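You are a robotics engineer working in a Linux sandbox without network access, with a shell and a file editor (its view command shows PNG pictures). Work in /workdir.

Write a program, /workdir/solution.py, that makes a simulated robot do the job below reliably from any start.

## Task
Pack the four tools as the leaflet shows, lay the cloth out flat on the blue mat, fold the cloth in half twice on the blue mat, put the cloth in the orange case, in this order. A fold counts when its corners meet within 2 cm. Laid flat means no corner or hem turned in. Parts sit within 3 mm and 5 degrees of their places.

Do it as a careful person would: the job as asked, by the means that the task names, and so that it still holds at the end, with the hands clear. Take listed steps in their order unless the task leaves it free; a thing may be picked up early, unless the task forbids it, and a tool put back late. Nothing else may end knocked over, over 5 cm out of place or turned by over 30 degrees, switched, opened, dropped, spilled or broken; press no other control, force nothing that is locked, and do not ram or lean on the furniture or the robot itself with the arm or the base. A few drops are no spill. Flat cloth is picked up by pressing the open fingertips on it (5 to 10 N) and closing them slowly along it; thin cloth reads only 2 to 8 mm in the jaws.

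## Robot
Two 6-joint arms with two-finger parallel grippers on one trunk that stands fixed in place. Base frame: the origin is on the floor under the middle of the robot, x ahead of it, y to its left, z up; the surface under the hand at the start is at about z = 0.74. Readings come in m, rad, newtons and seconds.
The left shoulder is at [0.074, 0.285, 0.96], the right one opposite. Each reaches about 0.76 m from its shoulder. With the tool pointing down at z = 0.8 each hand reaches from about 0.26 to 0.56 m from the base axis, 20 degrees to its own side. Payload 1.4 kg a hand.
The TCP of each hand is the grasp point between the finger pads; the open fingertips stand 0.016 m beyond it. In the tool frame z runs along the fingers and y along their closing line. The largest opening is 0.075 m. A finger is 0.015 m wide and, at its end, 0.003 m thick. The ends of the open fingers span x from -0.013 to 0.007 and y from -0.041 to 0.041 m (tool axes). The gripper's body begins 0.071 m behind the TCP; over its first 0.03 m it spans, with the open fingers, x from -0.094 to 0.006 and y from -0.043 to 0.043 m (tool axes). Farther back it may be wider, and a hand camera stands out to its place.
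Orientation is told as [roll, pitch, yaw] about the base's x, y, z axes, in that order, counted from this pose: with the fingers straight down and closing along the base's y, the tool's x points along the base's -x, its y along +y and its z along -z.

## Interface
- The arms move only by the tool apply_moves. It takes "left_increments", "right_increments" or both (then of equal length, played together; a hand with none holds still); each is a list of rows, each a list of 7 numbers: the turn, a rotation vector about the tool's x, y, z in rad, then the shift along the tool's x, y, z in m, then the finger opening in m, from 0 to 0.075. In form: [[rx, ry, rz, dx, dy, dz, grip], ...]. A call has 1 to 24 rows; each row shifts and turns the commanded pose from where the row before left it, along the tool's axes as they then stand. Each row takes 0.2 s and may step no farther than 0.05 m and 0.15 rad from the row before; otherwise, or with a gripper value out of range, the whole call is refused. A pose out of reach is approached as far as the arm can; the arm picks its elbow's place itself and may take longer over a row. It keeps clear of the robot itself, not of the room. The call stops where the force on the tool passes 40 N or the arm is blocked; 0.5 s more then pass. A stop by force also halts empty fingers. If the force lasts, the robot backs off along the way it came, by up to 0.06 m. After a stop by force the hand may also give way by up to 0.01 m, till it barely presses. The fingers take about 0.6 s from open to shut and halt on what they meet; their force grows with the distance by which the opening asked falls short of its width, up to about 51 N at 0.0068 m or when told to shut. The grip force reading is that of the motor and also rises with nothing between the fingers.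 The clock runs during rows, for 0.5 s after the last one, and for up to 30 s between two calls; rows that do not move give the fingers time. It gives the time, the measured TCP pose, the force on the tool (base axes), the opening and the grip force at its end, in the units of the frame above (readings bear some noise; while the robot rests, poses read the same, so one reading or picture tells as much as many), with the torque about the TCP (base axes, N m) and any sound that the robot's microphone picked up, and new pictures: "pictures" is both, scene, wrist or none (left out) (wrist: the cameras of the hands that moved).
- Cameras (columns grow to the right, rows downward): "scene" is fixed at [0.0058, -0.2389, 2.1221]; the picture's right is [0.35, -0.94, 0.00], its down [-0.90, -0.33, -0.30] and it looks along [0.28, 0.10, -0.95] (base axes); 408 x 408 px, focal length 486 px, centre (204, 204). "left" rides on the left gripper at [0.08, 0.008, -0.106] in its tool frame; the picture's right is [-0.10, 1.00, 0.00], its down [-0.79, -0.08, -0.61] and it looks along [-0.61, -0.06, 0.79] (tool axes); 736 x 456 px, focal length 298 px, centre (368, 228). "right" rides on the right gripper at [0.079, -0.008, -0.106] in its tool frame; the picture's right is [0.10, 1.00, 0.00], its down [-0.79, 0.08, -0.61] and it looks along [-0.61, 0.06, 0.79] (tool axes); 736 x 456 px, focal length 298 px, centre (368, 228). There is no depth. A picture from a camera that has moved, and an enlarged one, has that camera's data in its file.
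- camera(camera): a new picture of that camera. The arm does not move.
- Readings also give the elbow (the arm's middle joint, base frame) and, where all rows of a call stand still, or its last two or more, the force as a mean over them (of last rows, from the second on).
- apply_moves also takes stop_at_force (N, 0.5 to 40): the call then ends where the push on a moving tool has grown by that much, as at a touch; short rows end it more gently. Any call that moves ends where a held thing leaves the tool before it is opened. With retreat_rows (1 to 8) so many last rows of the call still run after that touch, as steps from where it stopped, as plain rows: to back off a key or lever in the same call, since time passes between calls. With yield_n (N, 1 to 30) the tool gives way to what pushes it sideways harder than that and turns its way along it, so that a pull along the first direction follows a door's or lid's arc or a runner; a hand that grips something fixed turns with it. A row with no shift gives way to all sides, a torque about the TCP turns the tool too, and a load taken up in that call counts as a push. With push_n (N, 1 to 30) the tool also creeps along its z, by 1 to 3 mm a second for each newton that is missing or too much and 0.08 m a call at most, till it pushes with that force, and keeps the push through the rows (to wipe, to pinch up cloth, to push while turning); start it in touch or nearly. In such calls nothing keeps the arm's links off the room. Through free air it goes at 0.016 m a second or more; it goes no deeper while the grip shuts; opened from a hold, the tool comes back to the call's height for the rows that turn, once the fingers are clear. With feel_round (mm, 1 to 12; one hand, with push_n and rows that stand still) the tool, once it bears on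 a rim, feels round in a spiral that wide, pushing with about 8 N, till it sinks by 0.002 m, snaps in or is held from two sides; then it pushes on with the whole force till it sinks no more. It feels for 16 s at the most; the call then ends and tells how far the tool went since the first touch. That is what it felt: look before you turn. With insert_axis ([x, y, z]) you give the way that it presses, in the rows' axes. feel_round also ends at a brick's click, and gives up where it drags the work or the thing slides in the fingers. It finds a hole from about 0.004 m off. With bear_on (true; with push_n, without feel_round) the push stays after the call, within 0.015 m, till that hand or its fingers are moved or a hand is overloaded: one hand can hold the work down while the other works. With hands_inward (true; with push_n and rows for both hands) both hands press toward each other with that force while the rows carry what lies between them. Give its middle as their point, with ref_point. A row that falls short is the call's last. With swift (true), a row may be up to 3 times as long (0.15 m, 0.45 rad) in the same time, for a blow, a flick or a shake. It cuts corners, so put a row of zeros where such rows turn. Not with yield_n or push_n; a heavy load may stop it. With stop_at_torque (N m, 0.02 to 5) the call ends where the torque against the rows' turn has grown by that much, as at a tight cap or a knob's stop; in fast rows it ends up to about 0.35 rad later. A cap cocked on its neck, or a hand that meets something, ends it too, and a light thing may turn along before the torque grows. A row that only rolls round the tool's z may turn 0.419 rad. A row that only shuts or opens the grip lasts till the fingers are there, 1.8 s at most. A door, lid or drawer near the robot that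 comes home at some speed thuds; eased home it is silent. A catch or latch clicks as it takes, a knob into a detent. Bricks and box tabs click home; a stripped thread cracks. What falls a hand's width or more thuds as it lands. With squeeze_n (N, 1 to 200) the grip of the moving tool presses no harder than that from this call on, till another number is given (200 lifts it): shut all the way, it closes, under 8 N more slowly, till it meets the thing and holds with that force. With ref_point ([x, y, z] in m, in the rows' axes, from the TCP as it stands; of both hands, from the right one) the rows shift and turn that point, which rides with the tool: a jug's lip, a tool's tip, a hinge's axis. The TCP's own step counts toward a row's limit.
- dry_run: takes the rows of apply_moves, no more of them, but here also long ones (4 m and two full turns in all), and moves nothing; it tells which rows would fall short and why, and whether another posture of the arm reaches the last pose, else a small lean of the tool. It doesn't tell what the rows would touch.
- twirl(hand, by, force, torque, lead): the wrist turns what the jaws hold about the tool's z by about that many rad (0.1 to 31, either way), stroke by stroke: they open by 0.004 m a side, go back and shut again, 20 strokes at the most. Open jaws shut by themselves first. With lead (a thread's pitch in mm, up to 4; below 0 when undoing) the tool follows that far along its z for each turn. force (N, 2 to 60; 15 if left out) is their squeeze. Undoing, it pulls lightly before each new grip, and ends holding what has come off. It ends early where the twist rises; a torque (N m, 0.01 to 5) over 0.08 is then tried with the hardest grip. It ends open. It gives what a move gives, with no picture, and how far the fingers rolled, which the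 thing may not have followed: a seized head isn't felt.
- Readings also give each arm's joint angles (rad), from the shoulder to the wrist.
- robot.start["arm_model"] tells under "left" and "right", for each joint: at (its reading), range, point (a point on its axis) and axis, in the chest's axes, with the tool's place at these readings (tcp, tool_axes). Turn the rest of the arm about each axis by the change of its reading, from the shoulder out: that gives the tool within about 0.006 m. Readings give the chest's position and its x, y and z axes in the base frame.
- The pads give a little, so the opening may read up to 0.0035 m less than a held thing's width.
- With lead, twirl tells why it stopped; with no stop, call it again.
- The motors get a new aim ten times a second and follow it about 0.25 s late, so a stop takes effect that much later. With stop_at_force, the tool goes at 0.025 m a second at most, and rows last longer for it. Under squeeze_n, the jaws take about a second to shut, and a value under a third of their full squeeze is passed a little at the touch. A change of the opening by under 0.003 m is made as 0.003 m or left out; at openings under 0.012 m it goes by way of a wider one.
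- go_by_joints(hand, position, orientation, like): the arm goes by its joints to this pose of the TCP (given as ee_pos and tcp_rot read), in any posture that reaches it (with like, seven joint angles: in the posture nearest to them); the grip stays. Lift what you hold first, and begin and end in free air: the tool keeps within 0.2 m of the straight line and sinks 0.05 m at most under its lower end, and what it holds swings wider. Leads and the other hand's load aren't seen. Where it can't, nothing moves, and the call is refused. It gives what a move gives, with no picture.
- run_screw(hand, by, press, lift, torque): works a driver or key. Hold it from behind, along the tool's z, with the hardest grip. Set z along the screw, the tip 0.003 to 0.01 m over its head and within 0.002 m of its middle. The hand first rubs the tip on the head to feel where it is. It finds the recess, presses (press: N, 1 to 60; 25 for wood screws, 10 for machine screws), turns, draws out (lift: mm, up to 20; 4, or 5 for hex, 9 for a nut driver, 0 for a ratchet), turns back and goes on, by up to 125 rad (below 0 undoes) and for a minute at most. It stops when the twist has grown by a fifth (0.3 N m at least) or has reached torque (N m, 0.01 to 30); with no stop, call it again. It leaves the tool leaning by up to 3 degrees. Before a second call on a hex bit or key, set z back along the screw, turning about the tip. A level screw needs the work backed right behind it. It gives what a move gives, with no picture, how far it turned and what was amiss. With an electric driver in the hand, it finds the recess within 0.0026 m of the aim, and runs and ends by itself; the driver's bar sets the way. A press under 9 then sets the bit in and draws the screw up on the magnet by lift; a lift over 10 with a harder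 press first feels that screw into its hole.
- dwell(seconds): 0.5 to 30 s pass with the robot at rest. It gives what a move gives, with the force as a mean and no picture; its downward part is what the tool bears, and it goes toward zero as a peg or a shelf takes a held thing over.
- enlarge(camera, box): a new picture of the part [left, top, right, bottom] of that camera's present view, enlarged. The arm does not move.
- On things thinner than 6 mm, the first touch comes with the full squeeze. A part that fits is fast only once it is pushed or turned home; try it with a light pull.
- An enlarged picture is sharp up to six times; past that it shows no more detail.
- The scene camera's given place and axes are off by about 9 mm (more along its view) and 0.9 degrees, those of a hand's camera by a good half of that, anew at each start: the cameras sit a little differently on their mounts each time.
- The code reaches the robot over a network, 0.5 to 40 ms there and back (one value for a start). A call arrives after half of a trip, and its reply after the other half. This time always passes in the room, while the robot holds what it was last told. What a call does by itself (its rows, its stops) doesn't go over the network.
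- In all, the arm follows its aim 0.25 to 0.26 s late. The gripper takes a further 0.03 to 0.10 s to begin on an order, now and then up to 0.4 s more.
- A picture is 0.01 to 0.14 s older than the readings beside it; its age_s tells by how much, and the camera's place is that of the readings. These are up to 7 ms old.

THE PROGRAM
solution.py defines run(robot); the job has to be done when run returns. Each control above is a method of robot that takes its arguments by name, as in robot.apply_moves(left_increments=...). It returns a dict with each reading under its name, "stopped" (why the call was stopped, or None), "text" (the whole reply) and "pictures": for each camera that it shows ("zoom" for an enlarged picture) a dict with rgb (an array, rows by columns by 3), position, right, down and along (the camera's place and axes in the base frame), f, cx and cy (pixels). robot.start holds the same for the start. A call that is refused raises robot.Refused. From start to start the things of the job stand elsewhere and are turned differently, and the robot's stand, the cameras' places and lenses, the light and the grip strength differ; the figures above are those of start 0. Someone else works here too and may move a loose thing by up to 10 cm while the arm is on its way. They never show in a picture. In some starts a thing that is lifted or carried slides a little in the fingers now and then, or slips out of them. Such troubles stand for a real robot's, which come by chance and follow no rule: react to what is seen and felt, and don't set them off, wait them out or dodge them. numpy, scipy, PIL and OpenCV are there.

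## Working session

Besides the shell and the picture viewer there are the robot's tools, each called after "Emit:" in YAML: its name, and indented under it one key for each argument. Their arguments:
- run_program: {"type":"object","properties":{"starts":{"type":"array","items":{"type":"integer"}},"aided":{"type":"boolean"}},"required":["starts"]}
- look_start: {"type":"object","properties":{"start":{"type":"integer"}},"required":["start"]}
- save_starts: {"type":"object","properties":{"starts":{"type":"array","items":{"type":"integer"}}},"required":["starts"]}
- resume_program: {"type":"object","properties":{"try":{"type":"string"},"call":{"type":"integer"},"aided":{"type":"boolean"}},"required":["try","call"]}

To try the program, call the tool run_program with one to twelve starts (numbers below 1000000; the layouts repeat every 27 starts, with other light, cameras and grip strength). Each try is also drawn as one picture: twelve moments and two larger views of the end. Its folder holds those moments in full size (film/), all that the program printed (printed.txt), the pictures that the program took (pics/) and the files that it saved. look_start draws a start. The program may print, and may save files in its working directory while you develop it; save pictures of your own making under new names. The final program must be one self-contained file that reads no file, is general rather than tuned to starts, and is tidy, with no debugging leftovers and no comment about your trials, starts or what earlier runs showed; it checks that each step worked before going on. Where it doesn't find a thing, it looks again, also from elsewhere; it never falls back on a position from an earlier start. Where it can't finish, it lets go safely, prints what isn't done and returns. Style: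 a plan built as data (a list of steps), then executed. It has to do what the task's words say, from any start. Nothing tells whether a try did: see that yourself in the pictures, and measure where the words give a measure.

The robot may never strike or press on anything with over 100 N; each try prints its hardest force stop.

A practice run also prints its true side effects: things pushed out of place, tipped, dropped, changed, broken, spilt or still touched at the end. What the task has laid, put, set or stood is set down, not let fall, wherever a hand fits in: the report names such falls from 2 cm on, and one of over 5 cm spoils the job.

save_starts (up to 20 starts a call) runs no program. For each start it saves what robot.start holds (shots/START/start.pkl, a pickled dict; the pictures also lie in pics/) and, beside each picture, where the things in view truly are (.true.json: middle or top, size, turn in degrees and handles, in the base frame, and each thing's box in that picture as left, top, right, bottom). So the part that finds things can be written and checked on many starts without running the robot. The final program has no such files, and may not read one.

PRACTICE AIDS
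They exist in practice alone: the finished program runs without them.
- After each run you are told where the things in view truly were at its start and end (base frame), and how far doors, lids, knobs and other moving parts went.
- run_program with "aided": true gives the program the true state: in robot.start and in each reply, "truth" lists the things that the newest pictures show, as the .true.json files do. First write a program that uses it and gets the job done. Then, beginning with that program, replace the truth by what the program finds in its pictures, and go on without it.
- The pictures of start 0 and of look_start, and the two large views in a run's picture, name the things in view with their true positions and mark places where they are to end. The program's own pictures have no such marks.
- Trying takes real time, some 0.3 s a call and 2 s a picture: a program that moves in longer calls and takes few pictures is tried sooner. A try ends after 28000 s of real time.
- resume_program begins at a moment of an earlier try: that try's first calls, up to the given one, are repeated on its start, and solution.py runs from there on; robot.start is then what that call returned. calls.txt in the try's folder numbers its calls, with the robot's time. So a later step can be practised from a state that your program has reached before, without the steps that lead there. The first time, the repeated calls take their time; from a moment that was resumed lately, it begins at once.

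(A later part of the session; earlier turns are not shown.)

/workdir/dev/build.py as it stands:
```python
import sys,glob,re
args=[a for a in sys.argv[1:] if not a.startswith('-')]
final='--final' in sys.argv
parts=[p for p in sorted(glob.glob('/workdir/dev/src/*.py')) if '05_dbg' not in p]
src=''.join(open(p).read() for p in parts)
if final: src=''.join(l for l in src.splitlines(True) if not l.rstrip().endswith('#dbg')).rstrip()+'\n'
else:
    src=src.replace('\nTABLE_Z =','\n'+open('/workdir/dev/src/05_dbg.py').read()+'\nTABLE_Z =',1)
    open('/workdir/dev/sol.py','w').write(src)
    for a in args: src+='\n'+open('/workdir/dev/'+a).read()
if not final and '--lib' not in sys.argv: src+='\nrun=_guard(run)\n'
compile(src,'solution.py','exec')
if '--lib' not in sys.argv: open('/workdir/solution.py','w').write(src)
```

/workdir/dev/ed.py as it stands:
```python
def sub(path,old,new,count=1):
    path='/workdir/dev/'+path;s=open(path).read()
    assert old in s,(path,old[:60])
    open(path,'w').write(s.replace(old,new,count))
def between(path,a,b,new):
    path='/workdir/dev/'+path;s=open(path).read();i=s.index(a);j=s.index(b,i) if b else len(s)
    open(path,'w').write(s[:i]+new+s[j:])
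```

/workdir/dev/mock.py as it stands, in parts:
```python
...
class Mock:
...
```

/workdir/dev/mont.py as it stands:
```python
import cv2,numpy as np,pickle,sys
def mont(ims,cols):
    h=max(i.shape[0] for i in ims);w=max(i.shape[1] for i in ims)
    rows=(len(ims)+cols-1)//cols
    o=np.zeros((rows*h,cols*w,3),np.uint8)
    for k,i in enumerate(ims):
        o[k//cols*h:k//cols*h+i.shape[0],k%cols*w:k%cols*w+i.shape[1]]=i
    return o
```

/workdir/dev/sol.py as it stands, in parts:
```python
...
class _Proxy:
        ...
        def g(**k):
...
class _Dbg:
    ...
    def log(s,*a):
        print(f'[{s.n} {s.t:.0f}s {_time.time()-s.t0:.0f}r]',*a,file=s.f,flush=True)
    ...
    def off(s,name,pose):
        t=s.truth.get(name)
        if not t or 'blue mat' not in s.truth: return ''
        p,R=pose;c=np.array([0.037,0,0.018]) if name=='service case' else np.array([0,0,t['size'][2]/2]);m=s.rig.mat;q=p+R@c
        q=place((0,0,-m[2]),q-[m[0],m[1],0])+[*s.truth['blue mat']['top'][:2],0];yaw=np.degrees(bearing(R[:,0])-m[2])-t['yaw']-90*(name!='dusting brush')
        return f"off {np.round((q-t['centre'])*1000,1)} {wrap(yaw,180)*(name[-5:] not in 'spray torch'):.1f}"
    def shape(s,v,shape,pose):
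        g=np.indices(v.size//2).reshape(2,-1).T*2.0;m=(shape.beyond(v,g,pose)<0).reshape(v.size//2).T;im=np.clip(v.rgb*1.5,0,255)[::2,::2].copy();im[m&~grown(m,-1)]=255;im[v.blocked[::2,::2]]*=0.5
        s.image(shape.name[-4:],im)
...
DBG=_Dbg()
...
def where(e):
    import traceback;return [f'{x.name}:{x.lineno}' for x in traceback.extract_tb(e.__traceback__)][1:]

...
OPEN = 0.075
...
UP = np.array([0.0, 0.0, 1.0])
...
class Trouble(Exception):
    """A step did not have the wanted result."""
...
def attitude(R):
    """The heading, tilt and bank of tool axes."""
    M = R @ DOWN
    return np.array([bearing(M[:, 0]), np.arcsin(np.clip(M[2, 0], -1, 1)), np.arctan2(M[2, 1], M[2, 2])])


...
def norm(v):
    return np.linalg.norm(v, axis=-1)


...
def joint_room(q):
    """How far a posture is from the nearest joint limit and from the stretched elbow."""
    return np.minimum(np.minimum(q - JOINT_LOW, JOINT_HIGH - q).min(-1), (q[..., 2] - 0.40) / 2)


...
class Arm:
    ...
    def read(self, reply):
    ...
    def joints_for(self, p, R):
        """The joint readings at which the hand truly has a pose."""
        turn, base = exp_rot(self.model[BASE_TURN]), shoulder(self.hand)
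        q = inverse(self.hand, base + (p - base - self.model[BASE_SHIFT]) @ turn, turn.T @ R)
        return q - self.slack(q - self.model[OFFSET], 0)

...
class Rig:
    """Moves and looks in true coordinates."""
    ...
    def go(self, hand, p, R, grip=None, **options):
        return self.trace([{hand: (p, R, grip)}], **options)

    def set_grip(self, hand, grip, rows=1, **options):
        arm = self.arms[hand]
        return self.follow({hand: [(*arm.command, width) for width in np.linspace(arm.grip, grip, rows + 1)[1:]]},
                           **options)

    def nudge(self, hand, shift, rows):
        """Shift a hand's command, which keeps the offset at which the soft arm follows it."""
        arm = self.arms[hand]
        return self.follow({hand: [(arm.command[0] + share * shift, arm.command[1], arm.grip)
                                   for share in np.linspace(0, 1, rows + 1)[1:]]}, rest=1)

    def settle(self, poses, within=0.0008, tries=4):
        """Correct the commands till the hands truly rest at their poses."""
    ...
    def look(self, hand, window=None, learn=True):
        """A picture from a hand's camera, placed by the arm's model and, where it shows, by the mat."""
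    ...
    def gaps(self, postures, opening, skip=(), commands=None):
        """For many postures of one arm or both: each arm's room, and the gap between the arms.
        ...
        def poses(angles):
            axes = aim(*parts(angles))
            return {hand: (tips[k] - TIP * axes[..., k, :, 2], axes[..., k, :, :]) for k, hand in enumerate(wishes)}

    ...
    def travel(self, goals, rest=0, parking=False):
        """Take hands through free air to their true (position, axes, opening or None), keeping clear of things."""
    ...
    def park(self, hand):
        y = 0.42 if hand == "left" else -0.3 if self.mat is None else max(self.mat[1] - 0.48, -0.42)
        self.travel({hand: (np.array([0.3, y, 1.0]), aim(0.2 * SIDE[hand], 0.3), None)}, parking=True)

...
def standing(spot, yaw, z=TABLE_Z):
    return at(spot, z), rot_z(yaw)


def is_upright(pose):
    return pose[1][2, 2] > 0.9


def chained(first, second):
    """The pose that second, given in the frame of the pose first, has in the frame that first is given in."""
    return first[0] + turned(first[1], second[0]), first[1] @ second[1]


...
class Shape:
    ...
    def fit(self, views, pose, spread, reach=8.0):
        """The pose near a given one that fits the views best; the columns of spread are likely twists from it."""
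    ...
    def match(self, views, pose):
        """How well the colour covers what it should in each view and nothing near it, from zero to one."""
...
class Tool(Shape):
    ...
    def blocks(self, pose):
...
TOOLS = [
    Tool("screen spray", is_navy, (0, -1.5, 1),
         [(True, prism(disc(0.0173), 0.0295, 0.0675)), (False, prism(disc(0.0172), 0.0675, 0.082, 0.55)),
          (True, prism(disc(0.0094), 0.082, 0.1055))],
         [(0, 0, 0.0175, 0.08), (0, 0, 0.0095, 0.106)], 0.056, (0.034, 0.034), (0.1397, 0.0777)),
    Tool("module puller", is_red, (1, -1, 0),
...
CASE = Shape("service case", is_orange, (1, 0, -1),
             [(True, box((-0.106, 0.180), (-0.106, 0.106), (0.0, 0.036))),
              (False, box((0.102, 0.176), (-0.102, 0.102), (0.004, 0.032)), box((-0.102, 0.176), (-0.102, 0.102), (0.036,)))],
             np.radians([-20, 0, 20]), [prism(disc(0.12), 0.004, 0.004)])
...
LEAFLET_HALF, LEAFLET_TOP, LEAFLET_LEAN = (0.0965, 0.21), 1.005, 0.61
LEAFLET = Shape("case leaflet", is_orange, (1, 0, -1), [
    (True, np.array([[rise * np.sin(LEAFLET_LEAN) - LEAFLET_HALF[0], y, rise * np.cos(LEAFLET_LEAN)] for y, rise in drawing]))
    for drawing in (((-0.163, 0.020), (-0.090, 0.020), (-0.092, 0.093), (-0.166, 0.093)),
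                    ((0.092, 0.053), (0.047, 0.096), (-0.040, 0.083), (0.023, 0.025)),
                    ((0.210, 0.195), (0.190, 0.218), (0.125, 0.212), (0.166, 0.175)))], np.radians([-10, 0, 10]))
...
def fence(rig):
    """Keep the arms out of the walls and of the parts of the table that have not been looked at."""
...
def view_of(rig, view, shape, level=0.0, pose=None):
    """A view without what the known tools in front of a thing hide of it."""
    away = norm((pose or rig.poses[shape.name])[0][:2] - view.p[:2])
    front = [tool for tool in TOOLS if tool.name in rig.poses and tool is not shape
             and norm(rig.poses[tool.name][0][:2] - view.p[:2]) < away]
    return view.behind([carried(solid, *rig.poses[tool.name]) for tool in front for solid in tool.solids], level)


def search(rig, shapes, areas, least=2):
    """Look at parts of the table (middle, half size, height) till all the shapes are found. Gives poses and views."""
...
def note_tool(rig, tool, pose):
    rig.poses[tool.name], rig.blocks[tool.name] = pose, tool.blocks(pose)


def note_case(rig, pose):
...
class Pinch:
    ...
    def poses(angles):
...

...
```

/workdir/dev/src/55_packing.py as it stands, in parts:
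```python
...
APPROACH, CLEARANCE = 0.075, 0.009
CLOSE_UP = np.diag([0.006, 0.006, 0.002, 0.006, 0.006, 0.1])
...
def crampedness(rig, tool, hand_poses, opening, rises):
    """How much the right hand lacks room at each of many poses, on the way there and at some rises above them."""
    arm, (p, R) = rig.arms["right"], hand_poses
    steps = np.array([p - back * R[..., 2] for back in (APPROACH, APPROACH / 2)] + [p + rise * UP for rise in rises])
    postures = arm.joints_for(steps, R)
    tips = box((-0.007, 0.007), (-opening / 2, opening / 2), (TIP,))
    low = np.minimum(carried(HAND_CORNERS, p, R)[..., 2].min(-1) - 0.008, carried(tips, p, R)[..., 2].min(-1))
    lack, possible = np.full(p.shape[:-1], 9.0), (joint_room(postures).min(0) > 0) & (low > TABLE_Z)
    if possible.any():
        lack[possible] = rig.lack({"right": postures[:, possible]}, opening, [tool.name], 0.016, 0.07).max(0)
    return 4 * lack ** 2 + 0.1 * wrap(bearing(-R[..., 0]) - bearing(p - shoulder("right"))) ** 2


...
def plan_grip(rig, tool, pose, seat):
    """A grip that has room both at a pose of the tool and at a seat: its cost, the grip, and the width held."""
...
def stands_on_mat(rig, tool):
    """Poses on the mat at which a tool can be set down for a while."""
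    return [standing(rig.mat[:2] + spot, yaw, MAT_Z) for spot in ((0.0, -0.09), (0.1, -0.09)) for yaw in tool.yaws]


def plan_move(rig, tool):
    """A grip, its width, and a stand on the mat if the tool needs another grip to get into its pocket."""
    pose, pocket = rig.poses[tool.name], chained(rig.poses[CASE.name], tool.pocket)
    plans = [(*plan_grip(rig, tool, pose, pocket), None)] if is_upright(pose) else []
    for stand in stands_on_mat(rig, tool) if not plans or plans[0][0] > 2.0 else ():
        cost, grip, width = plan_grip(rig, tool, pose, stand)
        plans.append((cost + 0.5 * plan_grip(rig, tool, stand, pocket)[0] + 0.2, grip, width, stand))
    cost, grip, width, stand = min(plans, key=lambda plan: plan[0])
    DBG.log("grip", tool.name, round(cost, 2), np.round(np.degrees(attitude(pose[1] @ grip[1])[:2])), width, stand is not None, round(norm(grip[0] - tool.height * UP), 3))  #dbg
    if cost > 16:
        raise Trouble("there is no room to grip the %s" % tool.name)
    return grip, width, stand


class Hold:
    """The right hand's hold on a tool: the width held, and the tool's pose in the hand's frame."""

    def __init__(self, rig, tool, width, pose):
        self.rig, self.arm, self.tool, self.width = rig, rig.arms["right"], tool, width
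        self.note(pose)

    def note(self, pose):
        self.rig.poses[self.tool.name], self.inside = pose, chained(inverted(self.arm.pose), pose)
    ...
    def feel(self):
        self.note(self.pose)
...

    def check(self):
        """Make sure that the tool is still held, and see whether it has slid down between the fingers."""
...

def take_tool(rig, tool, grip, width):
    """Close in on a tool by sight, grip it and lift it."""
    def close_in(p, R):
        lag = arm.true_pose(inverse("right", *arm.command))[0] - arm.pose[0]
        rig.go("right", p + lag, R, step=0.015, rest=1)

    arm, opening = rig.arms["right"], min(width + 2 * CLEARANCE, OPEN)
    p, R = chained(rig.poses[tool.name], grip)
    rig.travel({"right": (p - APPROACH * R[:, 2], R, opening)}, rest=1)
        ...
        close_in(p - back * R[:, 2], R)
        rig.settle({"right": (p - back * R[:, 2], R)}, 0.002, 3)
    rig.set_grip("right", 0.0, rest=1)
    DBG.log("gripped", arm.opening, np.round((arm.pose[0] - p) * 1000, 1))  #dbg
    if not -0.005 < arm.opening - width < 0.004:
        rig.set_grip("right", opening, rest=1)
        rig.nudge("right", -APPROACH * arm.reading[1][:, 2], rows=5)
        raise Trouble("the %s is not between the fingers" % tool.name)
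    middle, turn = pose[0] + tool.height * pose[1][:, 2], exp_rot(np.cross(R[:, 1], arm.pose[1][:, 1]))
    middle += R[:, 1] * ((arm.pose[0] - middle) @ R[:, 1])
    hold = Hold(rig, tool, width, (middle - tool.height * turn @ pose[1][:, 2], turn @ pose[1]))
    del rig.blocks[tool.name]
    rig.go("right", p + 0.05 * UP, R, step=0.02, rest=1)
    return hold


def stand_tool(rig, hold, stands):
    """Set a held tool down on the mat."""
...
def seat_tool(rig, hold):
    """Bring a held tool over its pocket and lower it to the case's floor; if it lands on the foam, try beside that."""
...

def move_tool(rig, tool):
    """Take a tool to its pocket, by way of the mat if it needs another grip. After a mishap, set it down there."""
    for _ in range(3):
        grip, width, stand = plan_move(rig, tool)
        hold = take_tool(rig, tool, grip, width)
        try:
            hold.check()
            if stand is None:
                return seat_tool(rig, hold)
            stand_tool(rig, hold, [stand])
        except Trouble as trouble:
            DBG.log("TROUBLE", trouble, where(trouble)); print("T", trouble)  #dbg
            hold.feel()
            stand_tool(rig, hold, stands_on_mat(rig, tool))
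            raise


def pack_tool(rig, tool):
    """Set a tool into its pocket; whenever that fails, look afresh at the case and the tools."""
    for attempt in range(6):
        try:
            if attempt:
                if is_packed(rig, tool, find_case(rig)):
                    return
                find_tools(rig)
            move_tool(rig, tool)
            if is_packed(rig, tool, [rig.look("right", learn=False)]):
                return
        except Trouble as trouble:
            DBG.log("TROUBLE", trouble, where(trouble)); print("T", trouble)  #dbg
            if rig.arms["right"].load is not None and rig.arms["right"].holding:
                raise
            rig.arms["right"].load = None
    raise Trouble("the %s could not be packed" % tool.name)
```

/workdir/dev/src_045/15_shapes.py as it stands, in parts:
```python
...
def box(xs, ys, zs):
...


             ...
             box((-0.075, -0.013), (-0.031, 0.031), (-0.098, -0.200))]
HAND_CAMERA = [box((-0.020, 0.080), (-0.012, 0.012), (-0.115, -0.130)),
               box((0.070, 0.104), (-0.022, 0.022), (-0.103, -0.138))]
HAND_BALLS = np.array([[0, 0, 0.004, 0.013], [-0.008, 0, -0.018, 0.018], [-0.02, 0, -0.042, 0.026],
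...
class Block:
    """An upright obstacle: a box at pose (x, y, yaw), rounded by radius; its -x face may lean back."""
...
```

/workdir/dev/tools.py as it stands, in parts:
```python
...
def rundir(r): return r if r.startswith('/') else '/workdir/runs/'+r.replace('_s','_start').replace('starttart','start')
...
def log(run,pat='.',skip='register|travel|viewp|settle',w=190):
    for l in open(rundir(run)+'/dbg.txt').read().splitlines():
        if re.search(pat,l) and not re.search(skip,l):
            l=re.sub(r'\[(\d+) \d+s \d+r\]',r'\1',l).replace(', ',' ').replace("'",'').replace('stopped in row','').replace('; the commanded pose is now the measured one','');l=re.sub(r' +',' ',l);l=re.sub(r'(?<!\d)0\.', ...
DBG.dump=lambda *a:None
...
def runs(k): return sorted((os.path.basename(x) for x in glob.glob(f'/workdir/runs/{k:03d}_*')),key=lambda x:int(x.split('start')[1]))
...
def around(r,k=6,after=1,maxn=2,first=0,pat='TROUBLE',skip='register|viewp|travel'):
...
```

View /workdir/dev/m1.png

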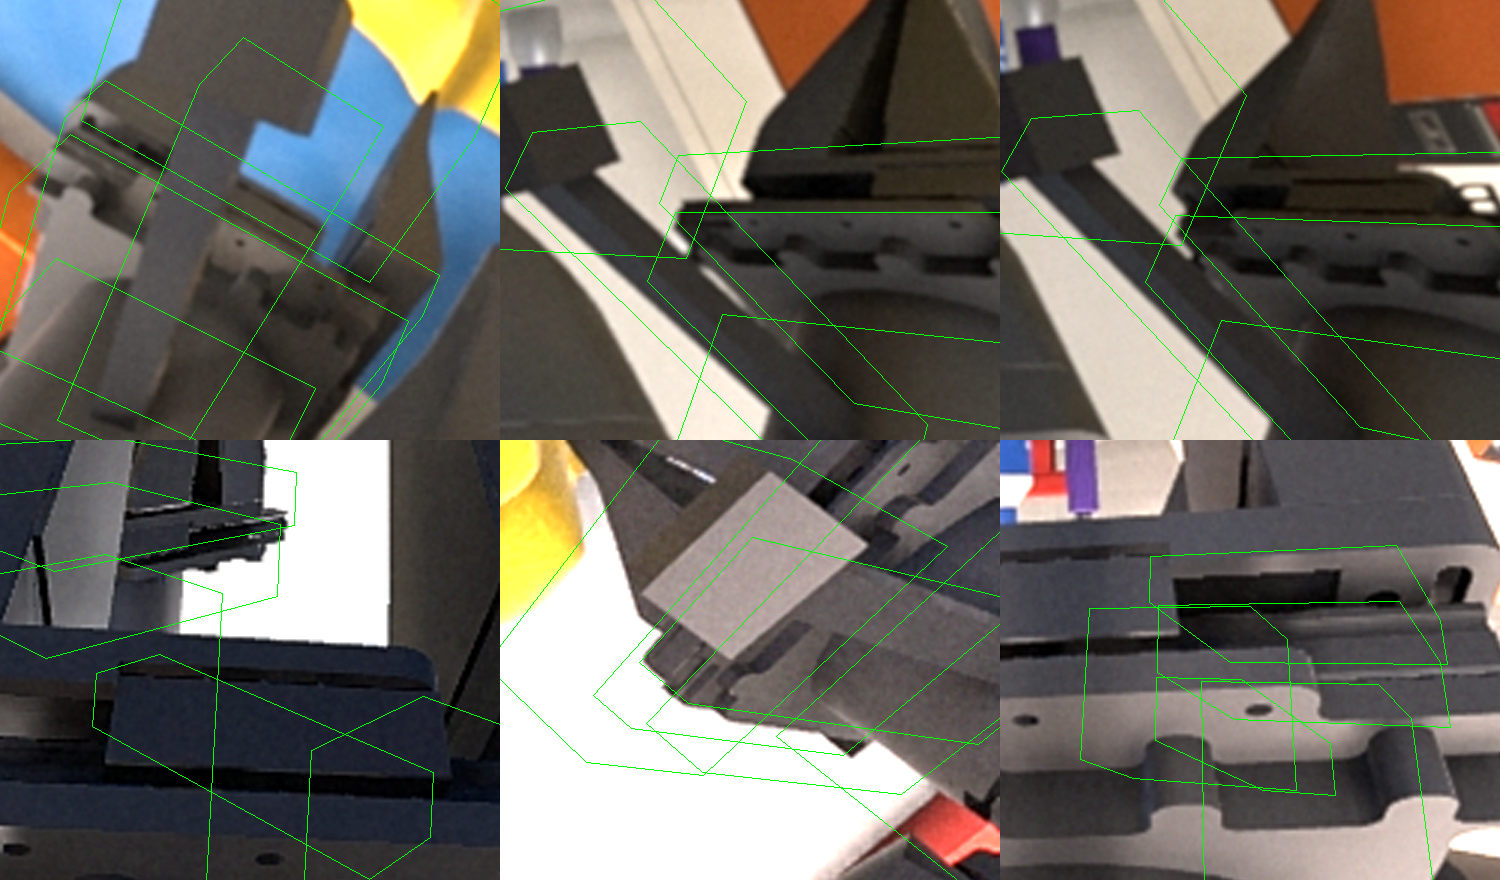

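```bash
cd /workdir/dev; python - <<'E'
from ed import *
sub('src/15_shapes.py','''HAND_CAMERA = [box((-0.020, 0.080), (-0.012, 0.012), (-0.115, -0.130)),
               box((0.070, 0.104), (-0.022, 0.022), (-0.103, -0.138))]''','''HAND_CAMERA = [box((0.005, 0.070), (-0.014, 0.014), (-0.112, -0.130)),
               box((0.066, 0.104), (-0.029, 0.029), (-0.098, -0.138))]''')
sub('src/55_packing.py','opening, [tool.name], 0.016, 0.07)','opening, [tool.name], 0.018, 0.15)')
E
python build.py --lib; cat > t7.py <<'E'
from tools import *
import mock
def bench(n):
    m=mock.Mock(n);rig=Rig(m);T=m.T;rig.mat=np.r_[T['blue mat']['top'][:2],0];l=T['case leaflet'];fence(rig);del rig.blocks['unseen']
    rig.blocks[LEAFLET.name]=[Block((*l['centre'][:2],np.radians(l['yaw']+90)),LEAFLET_HALF,LEAFLET_TOP,radius=0.006,lean=LEAFLET_LEAN)]
    note_case(rig,standing(np.array(T['service case']['centre'][:2])-[0.037,0],0));rig.park('left')
    for t in TOOLS:
        if t.name in T: note_tool(rig,t,standing(T[t.name]['centre'][:2],np.radians(T[t.name]['yaw']+90*(t.name!='dusting brush'))))
    return rig
def margins(rig,t,pose,g,w,back=True):
    p,R=chained(pose,g);a=rig.arms['right'];q=a.joints_for(np.array([p-b*R[:,2] for b in (0.075,0.0375,0)]+[p+0.045*UP]),R)
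    return round(rig.gaps({'right':q},min(w+0.018,OPEN),[t.name]).min()*1000),round(joint_room(q).min(),2)
if __name__=='__main__':
  import time;os.chdir('/tmp/mock')
  for n in range(27):
    rig=bench(n);o=[];t0=time.time()
    for t in TOOLS:
        if t.name not in rig.poses: continue
        seat=chained(rig.poses[CASE.name],t.pocket);c0=plan_grip(rig,t,rig.poses[t.name],seat)[0]
        try: g,w,st=plan_move(rig,t)[-3:]
        except Trouble: o.append(t.name+' NONE');continue
        m=margins(rig,t,rig.poses[t.name],g,w)
        if m[0]<14 or m[1]<0.11 or st: o.append(f"{t.name[-5:]} {c0:.1f} {np.round(np.degrees(attitude(rig.poses[t.name][1]@g[1])[:2])).astype(int).tolist()}{'X' if w>t.widths[1] else ''}{' S' if st else ''} {m}")
        note_tool(rig,t,seat)
    print(n,*o,round(time.time()-t0),sep=' | ')
E
python t7.py
```

```text
0 | spray 2.0 [-47, 40] (11, 0.09) | uller 2.0 [-30, 20]X S (33, 0.21) | 12
1 | 6
2 | brush 4.9 [36, 55]X S (11, 0.21) | 8
3 | uller 2.3 [-51, 45]X S (13, 0.59) | torch 2.3 [72, 55] (11, 0.1) | 14
4 | 6
5 | brush 1.9 [-21, 25]X (12, 0.18) | 5
6 | uller 325.0 [-27, 60]X S (9, 0.17) | 10
7 | 6
8 | uller 1.9 [-8, 25] (9, 0.17) | 6
9 | 5
10 | uller 2.2 [-25, 25]X S (18, 0.11) | 10
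11 | 6
12 | uller 8.1 [-35, 60]X S (0, 0.43) | 10
13 | uller 5.9 [35, 60]X S (21, 0.11) | brush 1.2 [14, 30] (11, 0.21) | 9
14 | uller 1.7 [-83, 55] (22, 0.09) | brush 1.6 [-3, 60] (11, 0.46) | 6
15 | uller 8.2 [-23, 50]X S (40, 0.19) | 13
16 | spray 1.6 [8, 50] (21, 0.1) | 4
17 | uller 2.2 [-79, 60] (21, 0.08) | 10
18 | uller 2.4 [11, 55] (7, 0.16) | 9
19 | uller 3.8 [-26, 40]X S (29, 0.17) | brush 4.8 [-40, 45]X S (24, 0.16) | 13
20 | 4
21 | uller 325.0 [-9, 60]X S (8, 0.08) | brush 1.2 [25, 5] (10, 0.19) | 7
22 | uller 6.5 [21, 50]X S (28, 0.2) | 9
23 | brush 2.3 [30, 40]X S (11, 0.18) | 9
24 | 6
25 | spray 2.9 [14, 55] (6, 0.16) | uller 2.0 [-60, 20]X S (19, 0.21) | 12
26 | uller 2.2 [-4, 30]X S (17, 0.35) | brush 2.3 [-36, 30] (8, 0.23) | 14
```

```bash
cd /workdir/dev; python - <<'E'
from ed import *
f='src/55_packing.py'
sub(f,'return 4 * lack ** 2 + 0.1','return 3 * lack ** 2 + 14 * lack ** 4 + 0.1')
sub(f,'((0.0, -0.09), (0.1, -0.09))','((0.0, -0.09), (0.1, -0.09), (0.06, 0.03))')
between(f,'def plan_move(','class Hold:','''def plan_move(rig, tool, aside=False):
    """The cost of moving a tool, a grip, its width, and a stand on the mat unless it goes straight into its pocket."""
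    pose, pocket = rig.poses[tool.name], chained(rig.poses[CASE.name], tool.pocket)
    plans = [(*plan_grip(rig, tool, pose, pocket), None)] if is_upright(pose) and not aside else []
    for stand in stands_on_mat(rig, tool) if not plans or plans[0][0] > 2.2 else ():
        cost, grip, width = plan_grip(rig, tool, pose, stand)
        if cost < min([plan[0] for plan in plans], default=np.inf):
            plans.append((cost + 0.5 * plan_grip(rig, tool, stand, pocket)[0] + 0.2, grip, width, stand))
    return min(plans, key=lambda plan: plan[0])


def next_move(rig, tool):
    """The tool to move, which may be one that stands in the wanted one's way, with its grip, width and stand."""
    cost, *plan = plan_move(rig, tool)
    move = tool, *plan
    for other in TOOLS[TOOLS.index(tool) + 1:]:
        if cost > 3.0 and norm(rig.poses[other.name][0] - rig.poses[tool.name][0]) < 0.22:
            cleared = copy.copy(rig)
            cleared.blocks = {name: blocks for name, blocks in rig.blocks.items() if name != other.name}
            eased = plan_move(cleared, tool)[0]
            if eased < cost - 0.8:
                effort, *plan = plan_move(rig, other, aside=True)
                if effort < cost - 0.8:
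                    cost, move = max(eased, effort), (other, *plan)
    DBG.log("grip", move[0].name, round(cost, 2), np.round(np.degrees(attitude(rig.poses[move[0].name][1] @ move[1][1])[:2])), move[2], move[3] is not None, round(norm(move[1][0] - move[0].height * UP), 3))  #dbg
    if cost > 24:
        raise Trouble("there is no room to grip the %s" % tool.name)
    return move


''')
between(f,'def take_tool(','    middle, turn = pose[0]','''def close_in(rig, tool, grip, width):
    """Bring the open fingers around a tool by sight and shut them. Gives the pose at which the tool was seen."""
    arm = rig.arms["right"]
    for back in (APPROACH / 2, 0.0):
        views = [view_of(rig, rig.look("right", learn=False), tool)]
        pose = tool.fit(views, rig.poses[tool.name], CLOSE_UP)
        DBG.log("seen", np.round(tool.match(views, pose), 2), DBG.off(tool.name, pose))  #dbg
        DBG.shape(views[0], tool, pose)  #dbg
        if tool.match(views, pose)[0] < 0.5 or norm(pose[0] - rig.poses[tool.name][0]) > 0.015:
            raise Trouble("the %s has been moved" % tool.name)
        note_tool(rig, tool, pose)
        p, R = chained(pose, grip)
        rig.nudge("right", p - back * R[:, 2] - arm.pose[0], rows=3)
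        if norm(p - back * R[:, 2] - arm.pose[0]) > 0.016:
            raise Trouble("the hand is held up on its way to the %s" % tool.name)
        rig.settle({"right": (p - back * R[:, 2], R)}, 0.002, 3)
    rig.set_grip("right", 0.0, rest=1)
    DBG.log("gripped", arm.opening, np.round((arm.pose[0] - p) * 1000, 1))  #dbg
    if not -0.005 < arm.opening - width < 0.004:
        raise Trouble("the %s is not between the fingers" % tool.name)
    return pose


def draw_back(rig, opening):
    rig.set_grip("right", min(opening, OPEN), rest=1)
    rig.nudge("right", -APPROACH * rig.arms["right"].reading[1][:, 2], rows=5)


def take_tool(rig, tool, grip, width):
    """Grip a tool and lift it."""
    arm, opening = rig.arms["right"], min(width + 2 * CLEARANCE, OPEN)
    p, R = chained(rig.poses[tool.name], grip)
    start = p - APPROACH * R[:, 2]
    rig.travel({"right": (start, R, opening)}, rest=1)
    try:
        pose = close_in(rig, tool, grip, width)
    except Trouble:
        rig.set_grip("right", opening, rest=1)
        rig.go("right", start, R, step=0.02)
        raise
    R = pose[1] @ grip[1]
''')
sub(f,'''    rig.go("right", p + 0.05 * UP, R, step=0.02, rest=1)
''','''    rig.nudge("right", 0.05 * UP, rows=3)
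''')
sub(f,'''def draw_back(rig, opening):
    rig.set_grip("right", min(opening, OPEN), rest=1)
    rig.nudge("right", -APPROACH * rig.arms["right"].reading[1][:, 2], rows=5)


''','')
between(f,'def move_tool(','def pack_tool(','''def move_tool(rig, wanted):
    """Take a tool to its pocket, by way of the mat if it needs another grip. After a mishap, set it down there."""
    for _ in range(5):
        tool, grip, width, stand = next_move(rig, wanted)
        hold = take_tool(rig, tool, grip, width)
        try:
            hold.check()
            if stand is None:
                return seat_tool(rig, hold)
            stand_tool(rig, hold, [stand])
        except Trouble as trouble:
            DBG.log("TROUBLE", trouble, where(trouble)); print("T", trouble)  #dbg
            hold.feel()
            stand_tool(rig, hold, stands_on_mat(rig, tool))
            raise


''')
s=open('t7.py').read()
s=s[:s.index("        seat=chained")]+'''        seat=chained(rig.poses[CASE.name],t.pocket)
        for u in TOOLS: rig.poses.setdefault(u.name,standing((5,5),0))
        for k in range(4):
            try: u,g,w,st=next_move(rig,t)
            except Trouble: o.append(t.name+' NONE');break
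            m=margins(rig,u,rig.poses[u.name],g,w)
            if m[0]<13 or m[1]<0.11 or st: o.append(f"{u.name[-5:]} {np.round(np.degrees(attitude(rig.poses[u.name][1]@g[1])[:2])).astype(int).tolist()}{'X' if w>u.widths[1] else ''}{' S' if st else ''} {m}")
            if st is None: break
            note_tool(rig,u,st)
        note_tool(rig,t,seat)
    print(n,*o,round(time.time()-t0),sep=' | ')
'''
open('t7.py','w').write(s)
E
python build.py --lib; python t7.py
```

```text
0 | spray [-47, 40] S (11, 0.09) | 7
1 | 3
2 | brush [36, 60]X S (12, 0.29) | 6
3 | uller [-51, 45]X S (13, 0.59) | torch [72, 60] (12, 0.19) | 10
4 | 3
5 | 3
6 | uller [-27, 60]X S (9, 0.17) | 10
7 | 3
8 | 9
9 | 3
10 | 4
11 | 3
12 | brush [3, 15] S (41, 0.14) | uller [-35, 50]X S (30, 0.24) | 17
13 | uller [35, 60]X S (21, 0.11) | brush [14, 30] (11, 0.21) | 6
14 | uller [-83, 55] (22, 0.09) | brush [-3, 60] (11, 0.46) | 3
15 | uller [-23, 50]X S (40, 0.19) | 8
16 | spray [8, 50] (21, 0.1) | 3
17 | uller [11, 35]X S (10, 0.17) | 8
18 | uller [11, 55] (10, 0.22) | 4
19 | uller [-26, 40]X S (29, 0.17) | brush [-40, 45]X S (24, 0.16) | 13
20 | dusting brush NONE | 7
21 | torch [9, 50] S (15, 0.2) | uller [-9, 60]X S (14, 0.13) | brush [25, 5] (10, 0.19) | 14
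22 | uller [21, 50]X S (28, 0.2) | 10
23 | brush [30, 40]X S (11, 0.18) | 8
24 | 3
25 | brush [-17, 20] S (44, 0.25) | 12
26 | torch [-26, 30] S (15, 0.29) | 11
```

```bash
cd /workdir/dev; python - <<'E'
from tools import *
for r in runs(47):
    L=open(rundir(r)+'/dbg.txt').read().splitlines()
    H=[l.split('held ')[1].split()[:3] for l in L if '] held' in l]
    print(r[-3:],' '.join('%s/%s/%s'%(a[1:],b[1:],c[1:]) if float(c)>0 else a[1:] for a,b,c in H),'|',[l.split('] ',1)[1][:70] for l in L if '!!' in l or 'TROUB' in l][:3], 'dips',sum('dipped' in l for l in L),'overs',sum('] over' in l for l in L))
around('046_start123',k=14,after=2,maxn=1)
E
grep -n "" ../runs/046_start123/calls.txt | sed -n '60,90p' | cut -c1-150
```

```text
110 .9 .82 .85 .92/.95/.002 | ["TROUBLE a pose is out of the right arm's reach ['move_tool:1567', 'tak"] dips 2 overs 2
111 .9 .83 .98 .97 .96 .85/.95/.006 .95 .96 .88/.9/.002 .86/.89/.002 .85/.88/.002 .85/.88/.002 .95 .95 | [] dips 13 overs 8
114 .87 .9 .95 .9/.91/.002 .97/.97/.002 .91/.92/.002 .98 .98 .92 .92 | [] dips 8 overs 4
117 .9 .92 .96 .89 .9 .9 .93 .93 | [] dips 4 overs 4
120 .86 .89 | ["TROUBLE the module puller is not between the fingers ['move_tool:1567'", "TROUBLE there is no room to grip the module puller ['move_tool:1566', ", "TROUBLE there is no room to grip the module puller ['move_tool:1566', "] dips 1 overs 1
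121 .76 .77 | ["TROUBLE a pose is out of the right arm's reach ['move_tool:1567', 'tak", "TROUBLE not to be seen: module puller ['find_tools:1356', 'search:1324", "TROUBLE not to be seen: module puller ['find_tools:1356', 'search:1324"] dips 1 overs 1
123 .95 .96 .98 .73/.98/.006 .98 .9/.97/.004 .81/.99/.008 .99 .97 .99 .75/.96/.008 .93 | [] dips 10 overs 6
125 .68 .77 .93/.96/.002 .94 .94/.99/.002 .92/.96/.002 .94 .91 .99 .92 | [] dips 6 overs 4
127 .95 .94 .96 .94 .97/.97/.002 .92/.92/.002 .97 .95 .94 .98 .92 .91 .92 | [] dips 8 overs 5
129 .69 .77 .93 .91 .95 .96 .95 .96 .96 .95 .97 .93 .93 | [] dips 11 overs 7
130 .81 .87 .92/.96/.002 .79/.97/.004 .95/.97/.002 .95/.97/.002 .97 .97 .94 .92 | [] dips 5 overs 4
133 .68 .69 .68 .68 .92 .97 .97 .97 .99 .9/.91/.002 .95 .94 | [] dips 12 overs 8
--- 046_start123
63 settle right [ . -.3 .6] [ .1 -. -.2]
64 over off [ .9 -.8 1.1] -.0 true [140 78 28] yaw 159.0 tilt 1
65 dipped .0202 true [141 78 19] yaw 159.0 tilt 1
66 sunk .0016 true [141 78 0] yaw 159.0 tilt 1
69 packed [.85] [-. .5 1.1] [-.2 .1 . ] true [141 78 0] yaw 159.0 tilt 0
69 grip module puller 1.96 [-20. 50.] .06 True
71 seen [.98] off [-.6 -.5 .1] -.8
72 settle right [ .8 -3.5 -1.5] [-.3 .2 -.8]
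73 settle right [-.7 -1.2 -.2] [ .1 .2 -.1]
74 seen [.93] off [-4.2 1.3 -. ] -1.6
75 settle right [-.8 1.3 .1] [-.1 .1 -.3]
76 gripped .0597 [ 1.2 -1.4 -. ]
78 held [.98] [ .3 -.1 1.2] [-.1 1.3 .1] off [-2.7 1. .9] -.7
79 !! STOP stopped in row 16 (right hand): the held thing left the tool; the commanded pose is now the measured one
81 TROUBLE the module puller slipped out of the fingers [stand_tool:1491 look:1423]
87 find service case (array([1. .99]) off [ .6 -.5 1.1] .1)
60:60 75.1 s apply_moves
61:61 75.8 s apply_moves
62:62 76.5 s apply_moves
63:63 77.3 s apply_moves
64:64 78.0 s apply_moves
65:65 79.5 s apply_moves
66:66 81.0 s apply_moves
67:67 82.6 s apply_moves
68:68 84.5 s apply_moves
69:69 84.5 s camera
70:70 90.4 s apply_moves
71:71 90.4 s camera
72:72 91.8 s apply_moves
73:73 92.5 s apply_moves
74:74 92.5 s camera
75:75 93.9 s apply_moves
76:76 95.0 s apply_moves
77:77 96.3 s apply_moves
78:78 96.3 s camera
79:79 101.0 s apply_moves
80:80 101.7 s go_by_joints
81:81 102.7 s apply_moves
82:82 103.6 s apply_moves
83:83 104.4 s apply_moves
84:84 106.4 s apply_moves
85:85 106.4 s camera
86:86 108.8 s apply_moves
87:87 108.8 s camera
88:88 110.2 s apply_moves
89:89 111.6 s apply_moves
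90:90 111.6 s camera
```

```bash
cd /workdir/dev; python - <<'E'
from tools import *
for r in ('047_start111','047_start133','047_start129'):
    print(r)
    for l in open(rundir(r)+'/dbg.txt').read().splitlines():
        if re.search(r'\] (over|dipped|grip )',l): print(' ',re.sub(r'\[(\d+) \d+s \d+r\]',r'\1',re.sub(' +',' ',l))[:100])
E
```

```text
047_start111
  18 grip screen spray 0.85 [-17. 35.] 0.034 False 0.0
  37 over off [ 0.7 -0.5 -0.6] 0.0 true [140 78 35] yaw 133.0 tilt 0
  39 dipped 0.0186 true [141 78 20] yaw 133.0 tilt 0
  43 grip module puller 1.78 [-51. 45.] 0.06 True 0.0
  59 grip module puller 0.85 [-45. 15.] 0.018 False 0.0
  76 over off [-2.9 -0.2 2.1] 0.0 true [143 19 32] yaw 90.0 tilt 2
  78 dipped 0.025 true [145 20 25] yaw 90.0 tilt 3
  79 dipped 0.0244 true [145 20 25] yaw 90.0 tilt 3
  88 over off [-2.7 -1. 1.7] -0.0 true [147 20 33] yaw 90.0 tilt 3
  90 dipped 0.0253 true [147 20 25] yaw 90.0 tilt 3
  91 dipped 0.0245 true [147 20 25] yaw 90.0 tilt 3
  96 over off [-2.9 -0.1 2. ] 0.0 true [140 19 32] yaw 90.0 tilt 3
  98 dipped 0.0229 true [140 20 22] yaw 90.0 tilt 3
  99 dipped 0.0132 true [139 20 12] yaw 90.0 tilt 3
  103 grip dusting brush 0.21 [-49. 5.] 0.013 False 0.0
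  121 over off [ 0.4 -1.5 2.1] 0.1 true [141 -33 32] yaw -180.0 tilt 3
  123 dipped 0.0247 true [142 -33 25] yaw -180.0 tilt 3
  124 dipped 0.024 true [142 -33 24] yaw -180.0 tilt 3
  129 over off [-0.2 -1. 1.5] 0.1 true [144 -33 33] yaw -180.0 tilt 3
  131 dipped 0.0247 true [144 -33 25] yaw -180.0 tilt 4
  132 dipped 0.0239 true [144 -33 25] yaw -180.0 tilt 4
  137 over off [ 0.1 -1.3 2.2] 0.1 true [137 -33 32] yaw -180.0 tilt 3
  139 dipped 0.0198 true [138 -33 20] yaw -180.0 tilt 4
  143 grip pocket torch 0.62 [12. 40.] 0.02 False 0.0
  158 over off [ 1.2 -0. 0.3] 0.0 true [140 -80 34] yaw -86.0 tilt 1
  160 dipped 0.0207 true [141 -80 22] yaw -86.0 tilt 1
047_start133
  18 grip screen spray 1.49 [27. 55.] 0.034 False 0.0
  33 over off [-0.2 0.5 1.6] -0.0 true [141 77 32] yaw 78.0 tilt 1
  35 dipped 0.0244 true [143 78 24] yaw 78.0 tilt 1
  36 dipped 0.0232 true [143 79 24] yaw 78.0 tilt 2
  45 over off [0.6 1.4 1.7] -0.0 true [142 73 31] yaw 78.0 tilt 1
  47 dipped 0.0259 true [151 74 26] yaw 77.0 tilt 1
  48 dipped 0.0255 true [155 73 26] yaw 77.0 tilt 3
  56 over off [0.1 0. 1.2] -0.0 true [138 80 33] yaw 78.0 tilt 1
  58 dipped 0.0212 true [140 79 21] yaw 78.0 tilt 1
  62 grip module puller 0.75 [30. 15.] 0.018 False 0.0
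  82 over off [-1. -0.3 2. ] 0.0 true [141 20 31] yaw 90.0 tilt 1
  84 dipped 0.026 true [145 19 26] yaw 90.0 tilt 1
  85 dipped 0.0254 true [145 19 26] yaw 90.0 tilt 1
  90 over off [-1. -0.2 1.6] -0.0 true [146 19 32] yaw 90.0 tilt 1
  92 dipped 0.0262 true [147 19 26] yaw 90.0 tilt 1
  93 dipped 0.0254 true [147 19 26] yaw 90.0 tilt 1
  102 over off [-1.4 -0.8 2. ] 0.3 true [138 20 31] yaw 90.0 tilt 1
  104 dipped 0.018 true [139 20 17] yaw 90.0 tilt 1
  108 grip dusting brush 0.27 [-17. 15.] 0.013 False 0.0
  125 over off [ 1.6 -0.9 0.5] 0.1 true [139 -33 33] yaw 0.0 tilt 1
  127 dipped 0.0174 true [141 -34 18] yaw 0.0 tilt 0
  131 grip pocket torch 0.33 [-18. 15.] 0.02 False 0.0
  147 over off [0.1 0. 0.2] 0.0 true [141 -80 33] yaw 41.0 tilt 0
  149 dipped 0.0187 true [141 -80 19] yaw 41.0 tilt 0
047_start129
  18 grip screen spray 0.94 [ 4. 45.] 0.034 False 0.0
  39 over off [ 0.1 -0.1 2.7] -0.0 true [139 77 29] yaw -125.0 tilt 3
  41 dipped 0.0219 true [141 77 21] yaw -125.0 tilt 2
  45 grip module puller 3.42 [-8. 60.] 0.06 True 0.007
  64 grip module puller 0.69 [90. 10.] 0.018 False 0.0
  85 over off [-0.3 0.9 2.2] -0.0 true [141 18 33] yaw -90.0 tilt 1
  87 dipped 0.0269 true [144 18 26] yaw -90.0 tilt 1
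  88 dipped 0.0265 true [143 18 26] yaw -90.0 tilt 2
  97 over off [-0.4 1. 1.8] 0.1 true [144 18 33] yaw -90.0 tilt 1
  99 dipped 0.027 true [144 18 26] yaw -90.0 tilt 1
  100 dipped 0.0268 true [144 18 26] yaw -90.0 tilt 1
  104 over off [0.1 1. 1.7] -0.0 true [136 18 32] yaw -90.0 tilt 1
  106 dipped 0.0272 true [136 18 26] yaw -90.0 tilt 1
  107 dipped 0.0273 true [136 18 26] yaw -90.0 tilt 1
  112 over off [-0.3 1.5 1.5] -0.2 true [140 21 32] yaw -90.0 tilt 1
  114 dipped 0.0227 true [141 20 22] yaw -90.0 tilt 0
  115 dipped 0.011 true [141 20 10] yaw -90.0 tilt 1
  119 grip dusting brush 0.25 [25. 5.] 0.013 False 0.0
  138 over off [ 2. 0.1 -0.3] 1.0 true [138 -34 34] yaw -1.0 tilt 1
  140 dipped 0.0202 true [139 -34 21] yaw 0.0 tilt 1
  144 grip pocket torch 1.01 [43. 60.] 0.02 False 0.0
  162 over off [1.1 1.7 4.2] -0.0 true [139 -82 29] yaw -49.0 tilt 1
  164 dipped 0.0187 true [139 -81 16] yaw -49.0 tilt 1
```

```bash
cd /workdir/dev; python - <<'E'
from tools import *
num=lambda s:np.array([float(x) for x in re.findall(r'-?\d+\.?\d*',s)])
PK={'spray':(140.5,77.7),'uller':(140.5,19.3),'brush':(140.3,-34),'torch':(140.6,-79.7)}
D=[]
for r in runs(47):
    o=None
    for l in open(rundir(r)+'/dbg.txt').read().splitlines():
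        if '] grip ' in l: name=l.split('] grip ')[1].split()[1][-5:];att=num(l.split('[')[2])[:2];first=True
        if '] over' in l: o=num(l.split('true')[1])[:3];off=num(l.split('off')[1])[:3]
        if '] dipped' in l and o is not None:
            d=num(l.split('true')[1])[:3]
            if first: D.append([*att,*(o[:2]-PK[name]),*(d-o),*off,d[2]<23.5]);print(r[-3:],name,np.round(D[-1]).astype(int)) if d[2]>=23.5 else 0
            o=None;first=False
D=np.array(D);print(len(D),D.mean(0).round(1),D.std(0).round(1))
E
```

```text
111 uller [-45  15   2   0   2   1  -7  -3   0   2   0]
111 brush [-49   5   1   1   1   0  -7   0  -2   2   0]
114 spray [-19  20   0  -2   2   1  -8  -1   1   0   0]
114 torch [-20   0  -2   2   1  -1  -9   1  -2  -2   0]
117 spray [  8  15  -2  -4   2   1 -10   2   2  -2   0]
117 torch [ 12  20  -1   2   1   0 -12   1  -2  -2   0]
123 uller [90 10  2  0  2  0 -4 -1 -1  6  0]
123 brush [25  0 -2  1  2  0 -8  1 -2  1  0]
123 torch [ 24   0   0   2   0   0 -10   1  -2   2   0]
125 torch [-5 45 -3 -1  2 -1 -9  2  1  0  0]
127 torch [-22  40  -4  -3   2  -1 -10   4   2  -2   0]
129 uller [90 10  0 -1  3  0 -7  0  1  2  0]
130 spray [-36  25  -2   1   2   0 -11   1  -2  -1   0]
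133 spray [27 55  0 -1  2  1 -8  0  0  2  0]
133 uller [30 15  0  1  4 -1 -5 -1  0  2  0]
40 [  6.6  21.5  -0.9  -0.1   1.2  -0.1 -10.6   0.8  -0.4   1.    0.6] [38.4 17.5  1.4  1.2  1.1  0.7  2.8  1.4  1.2  1.8  0.5]
```

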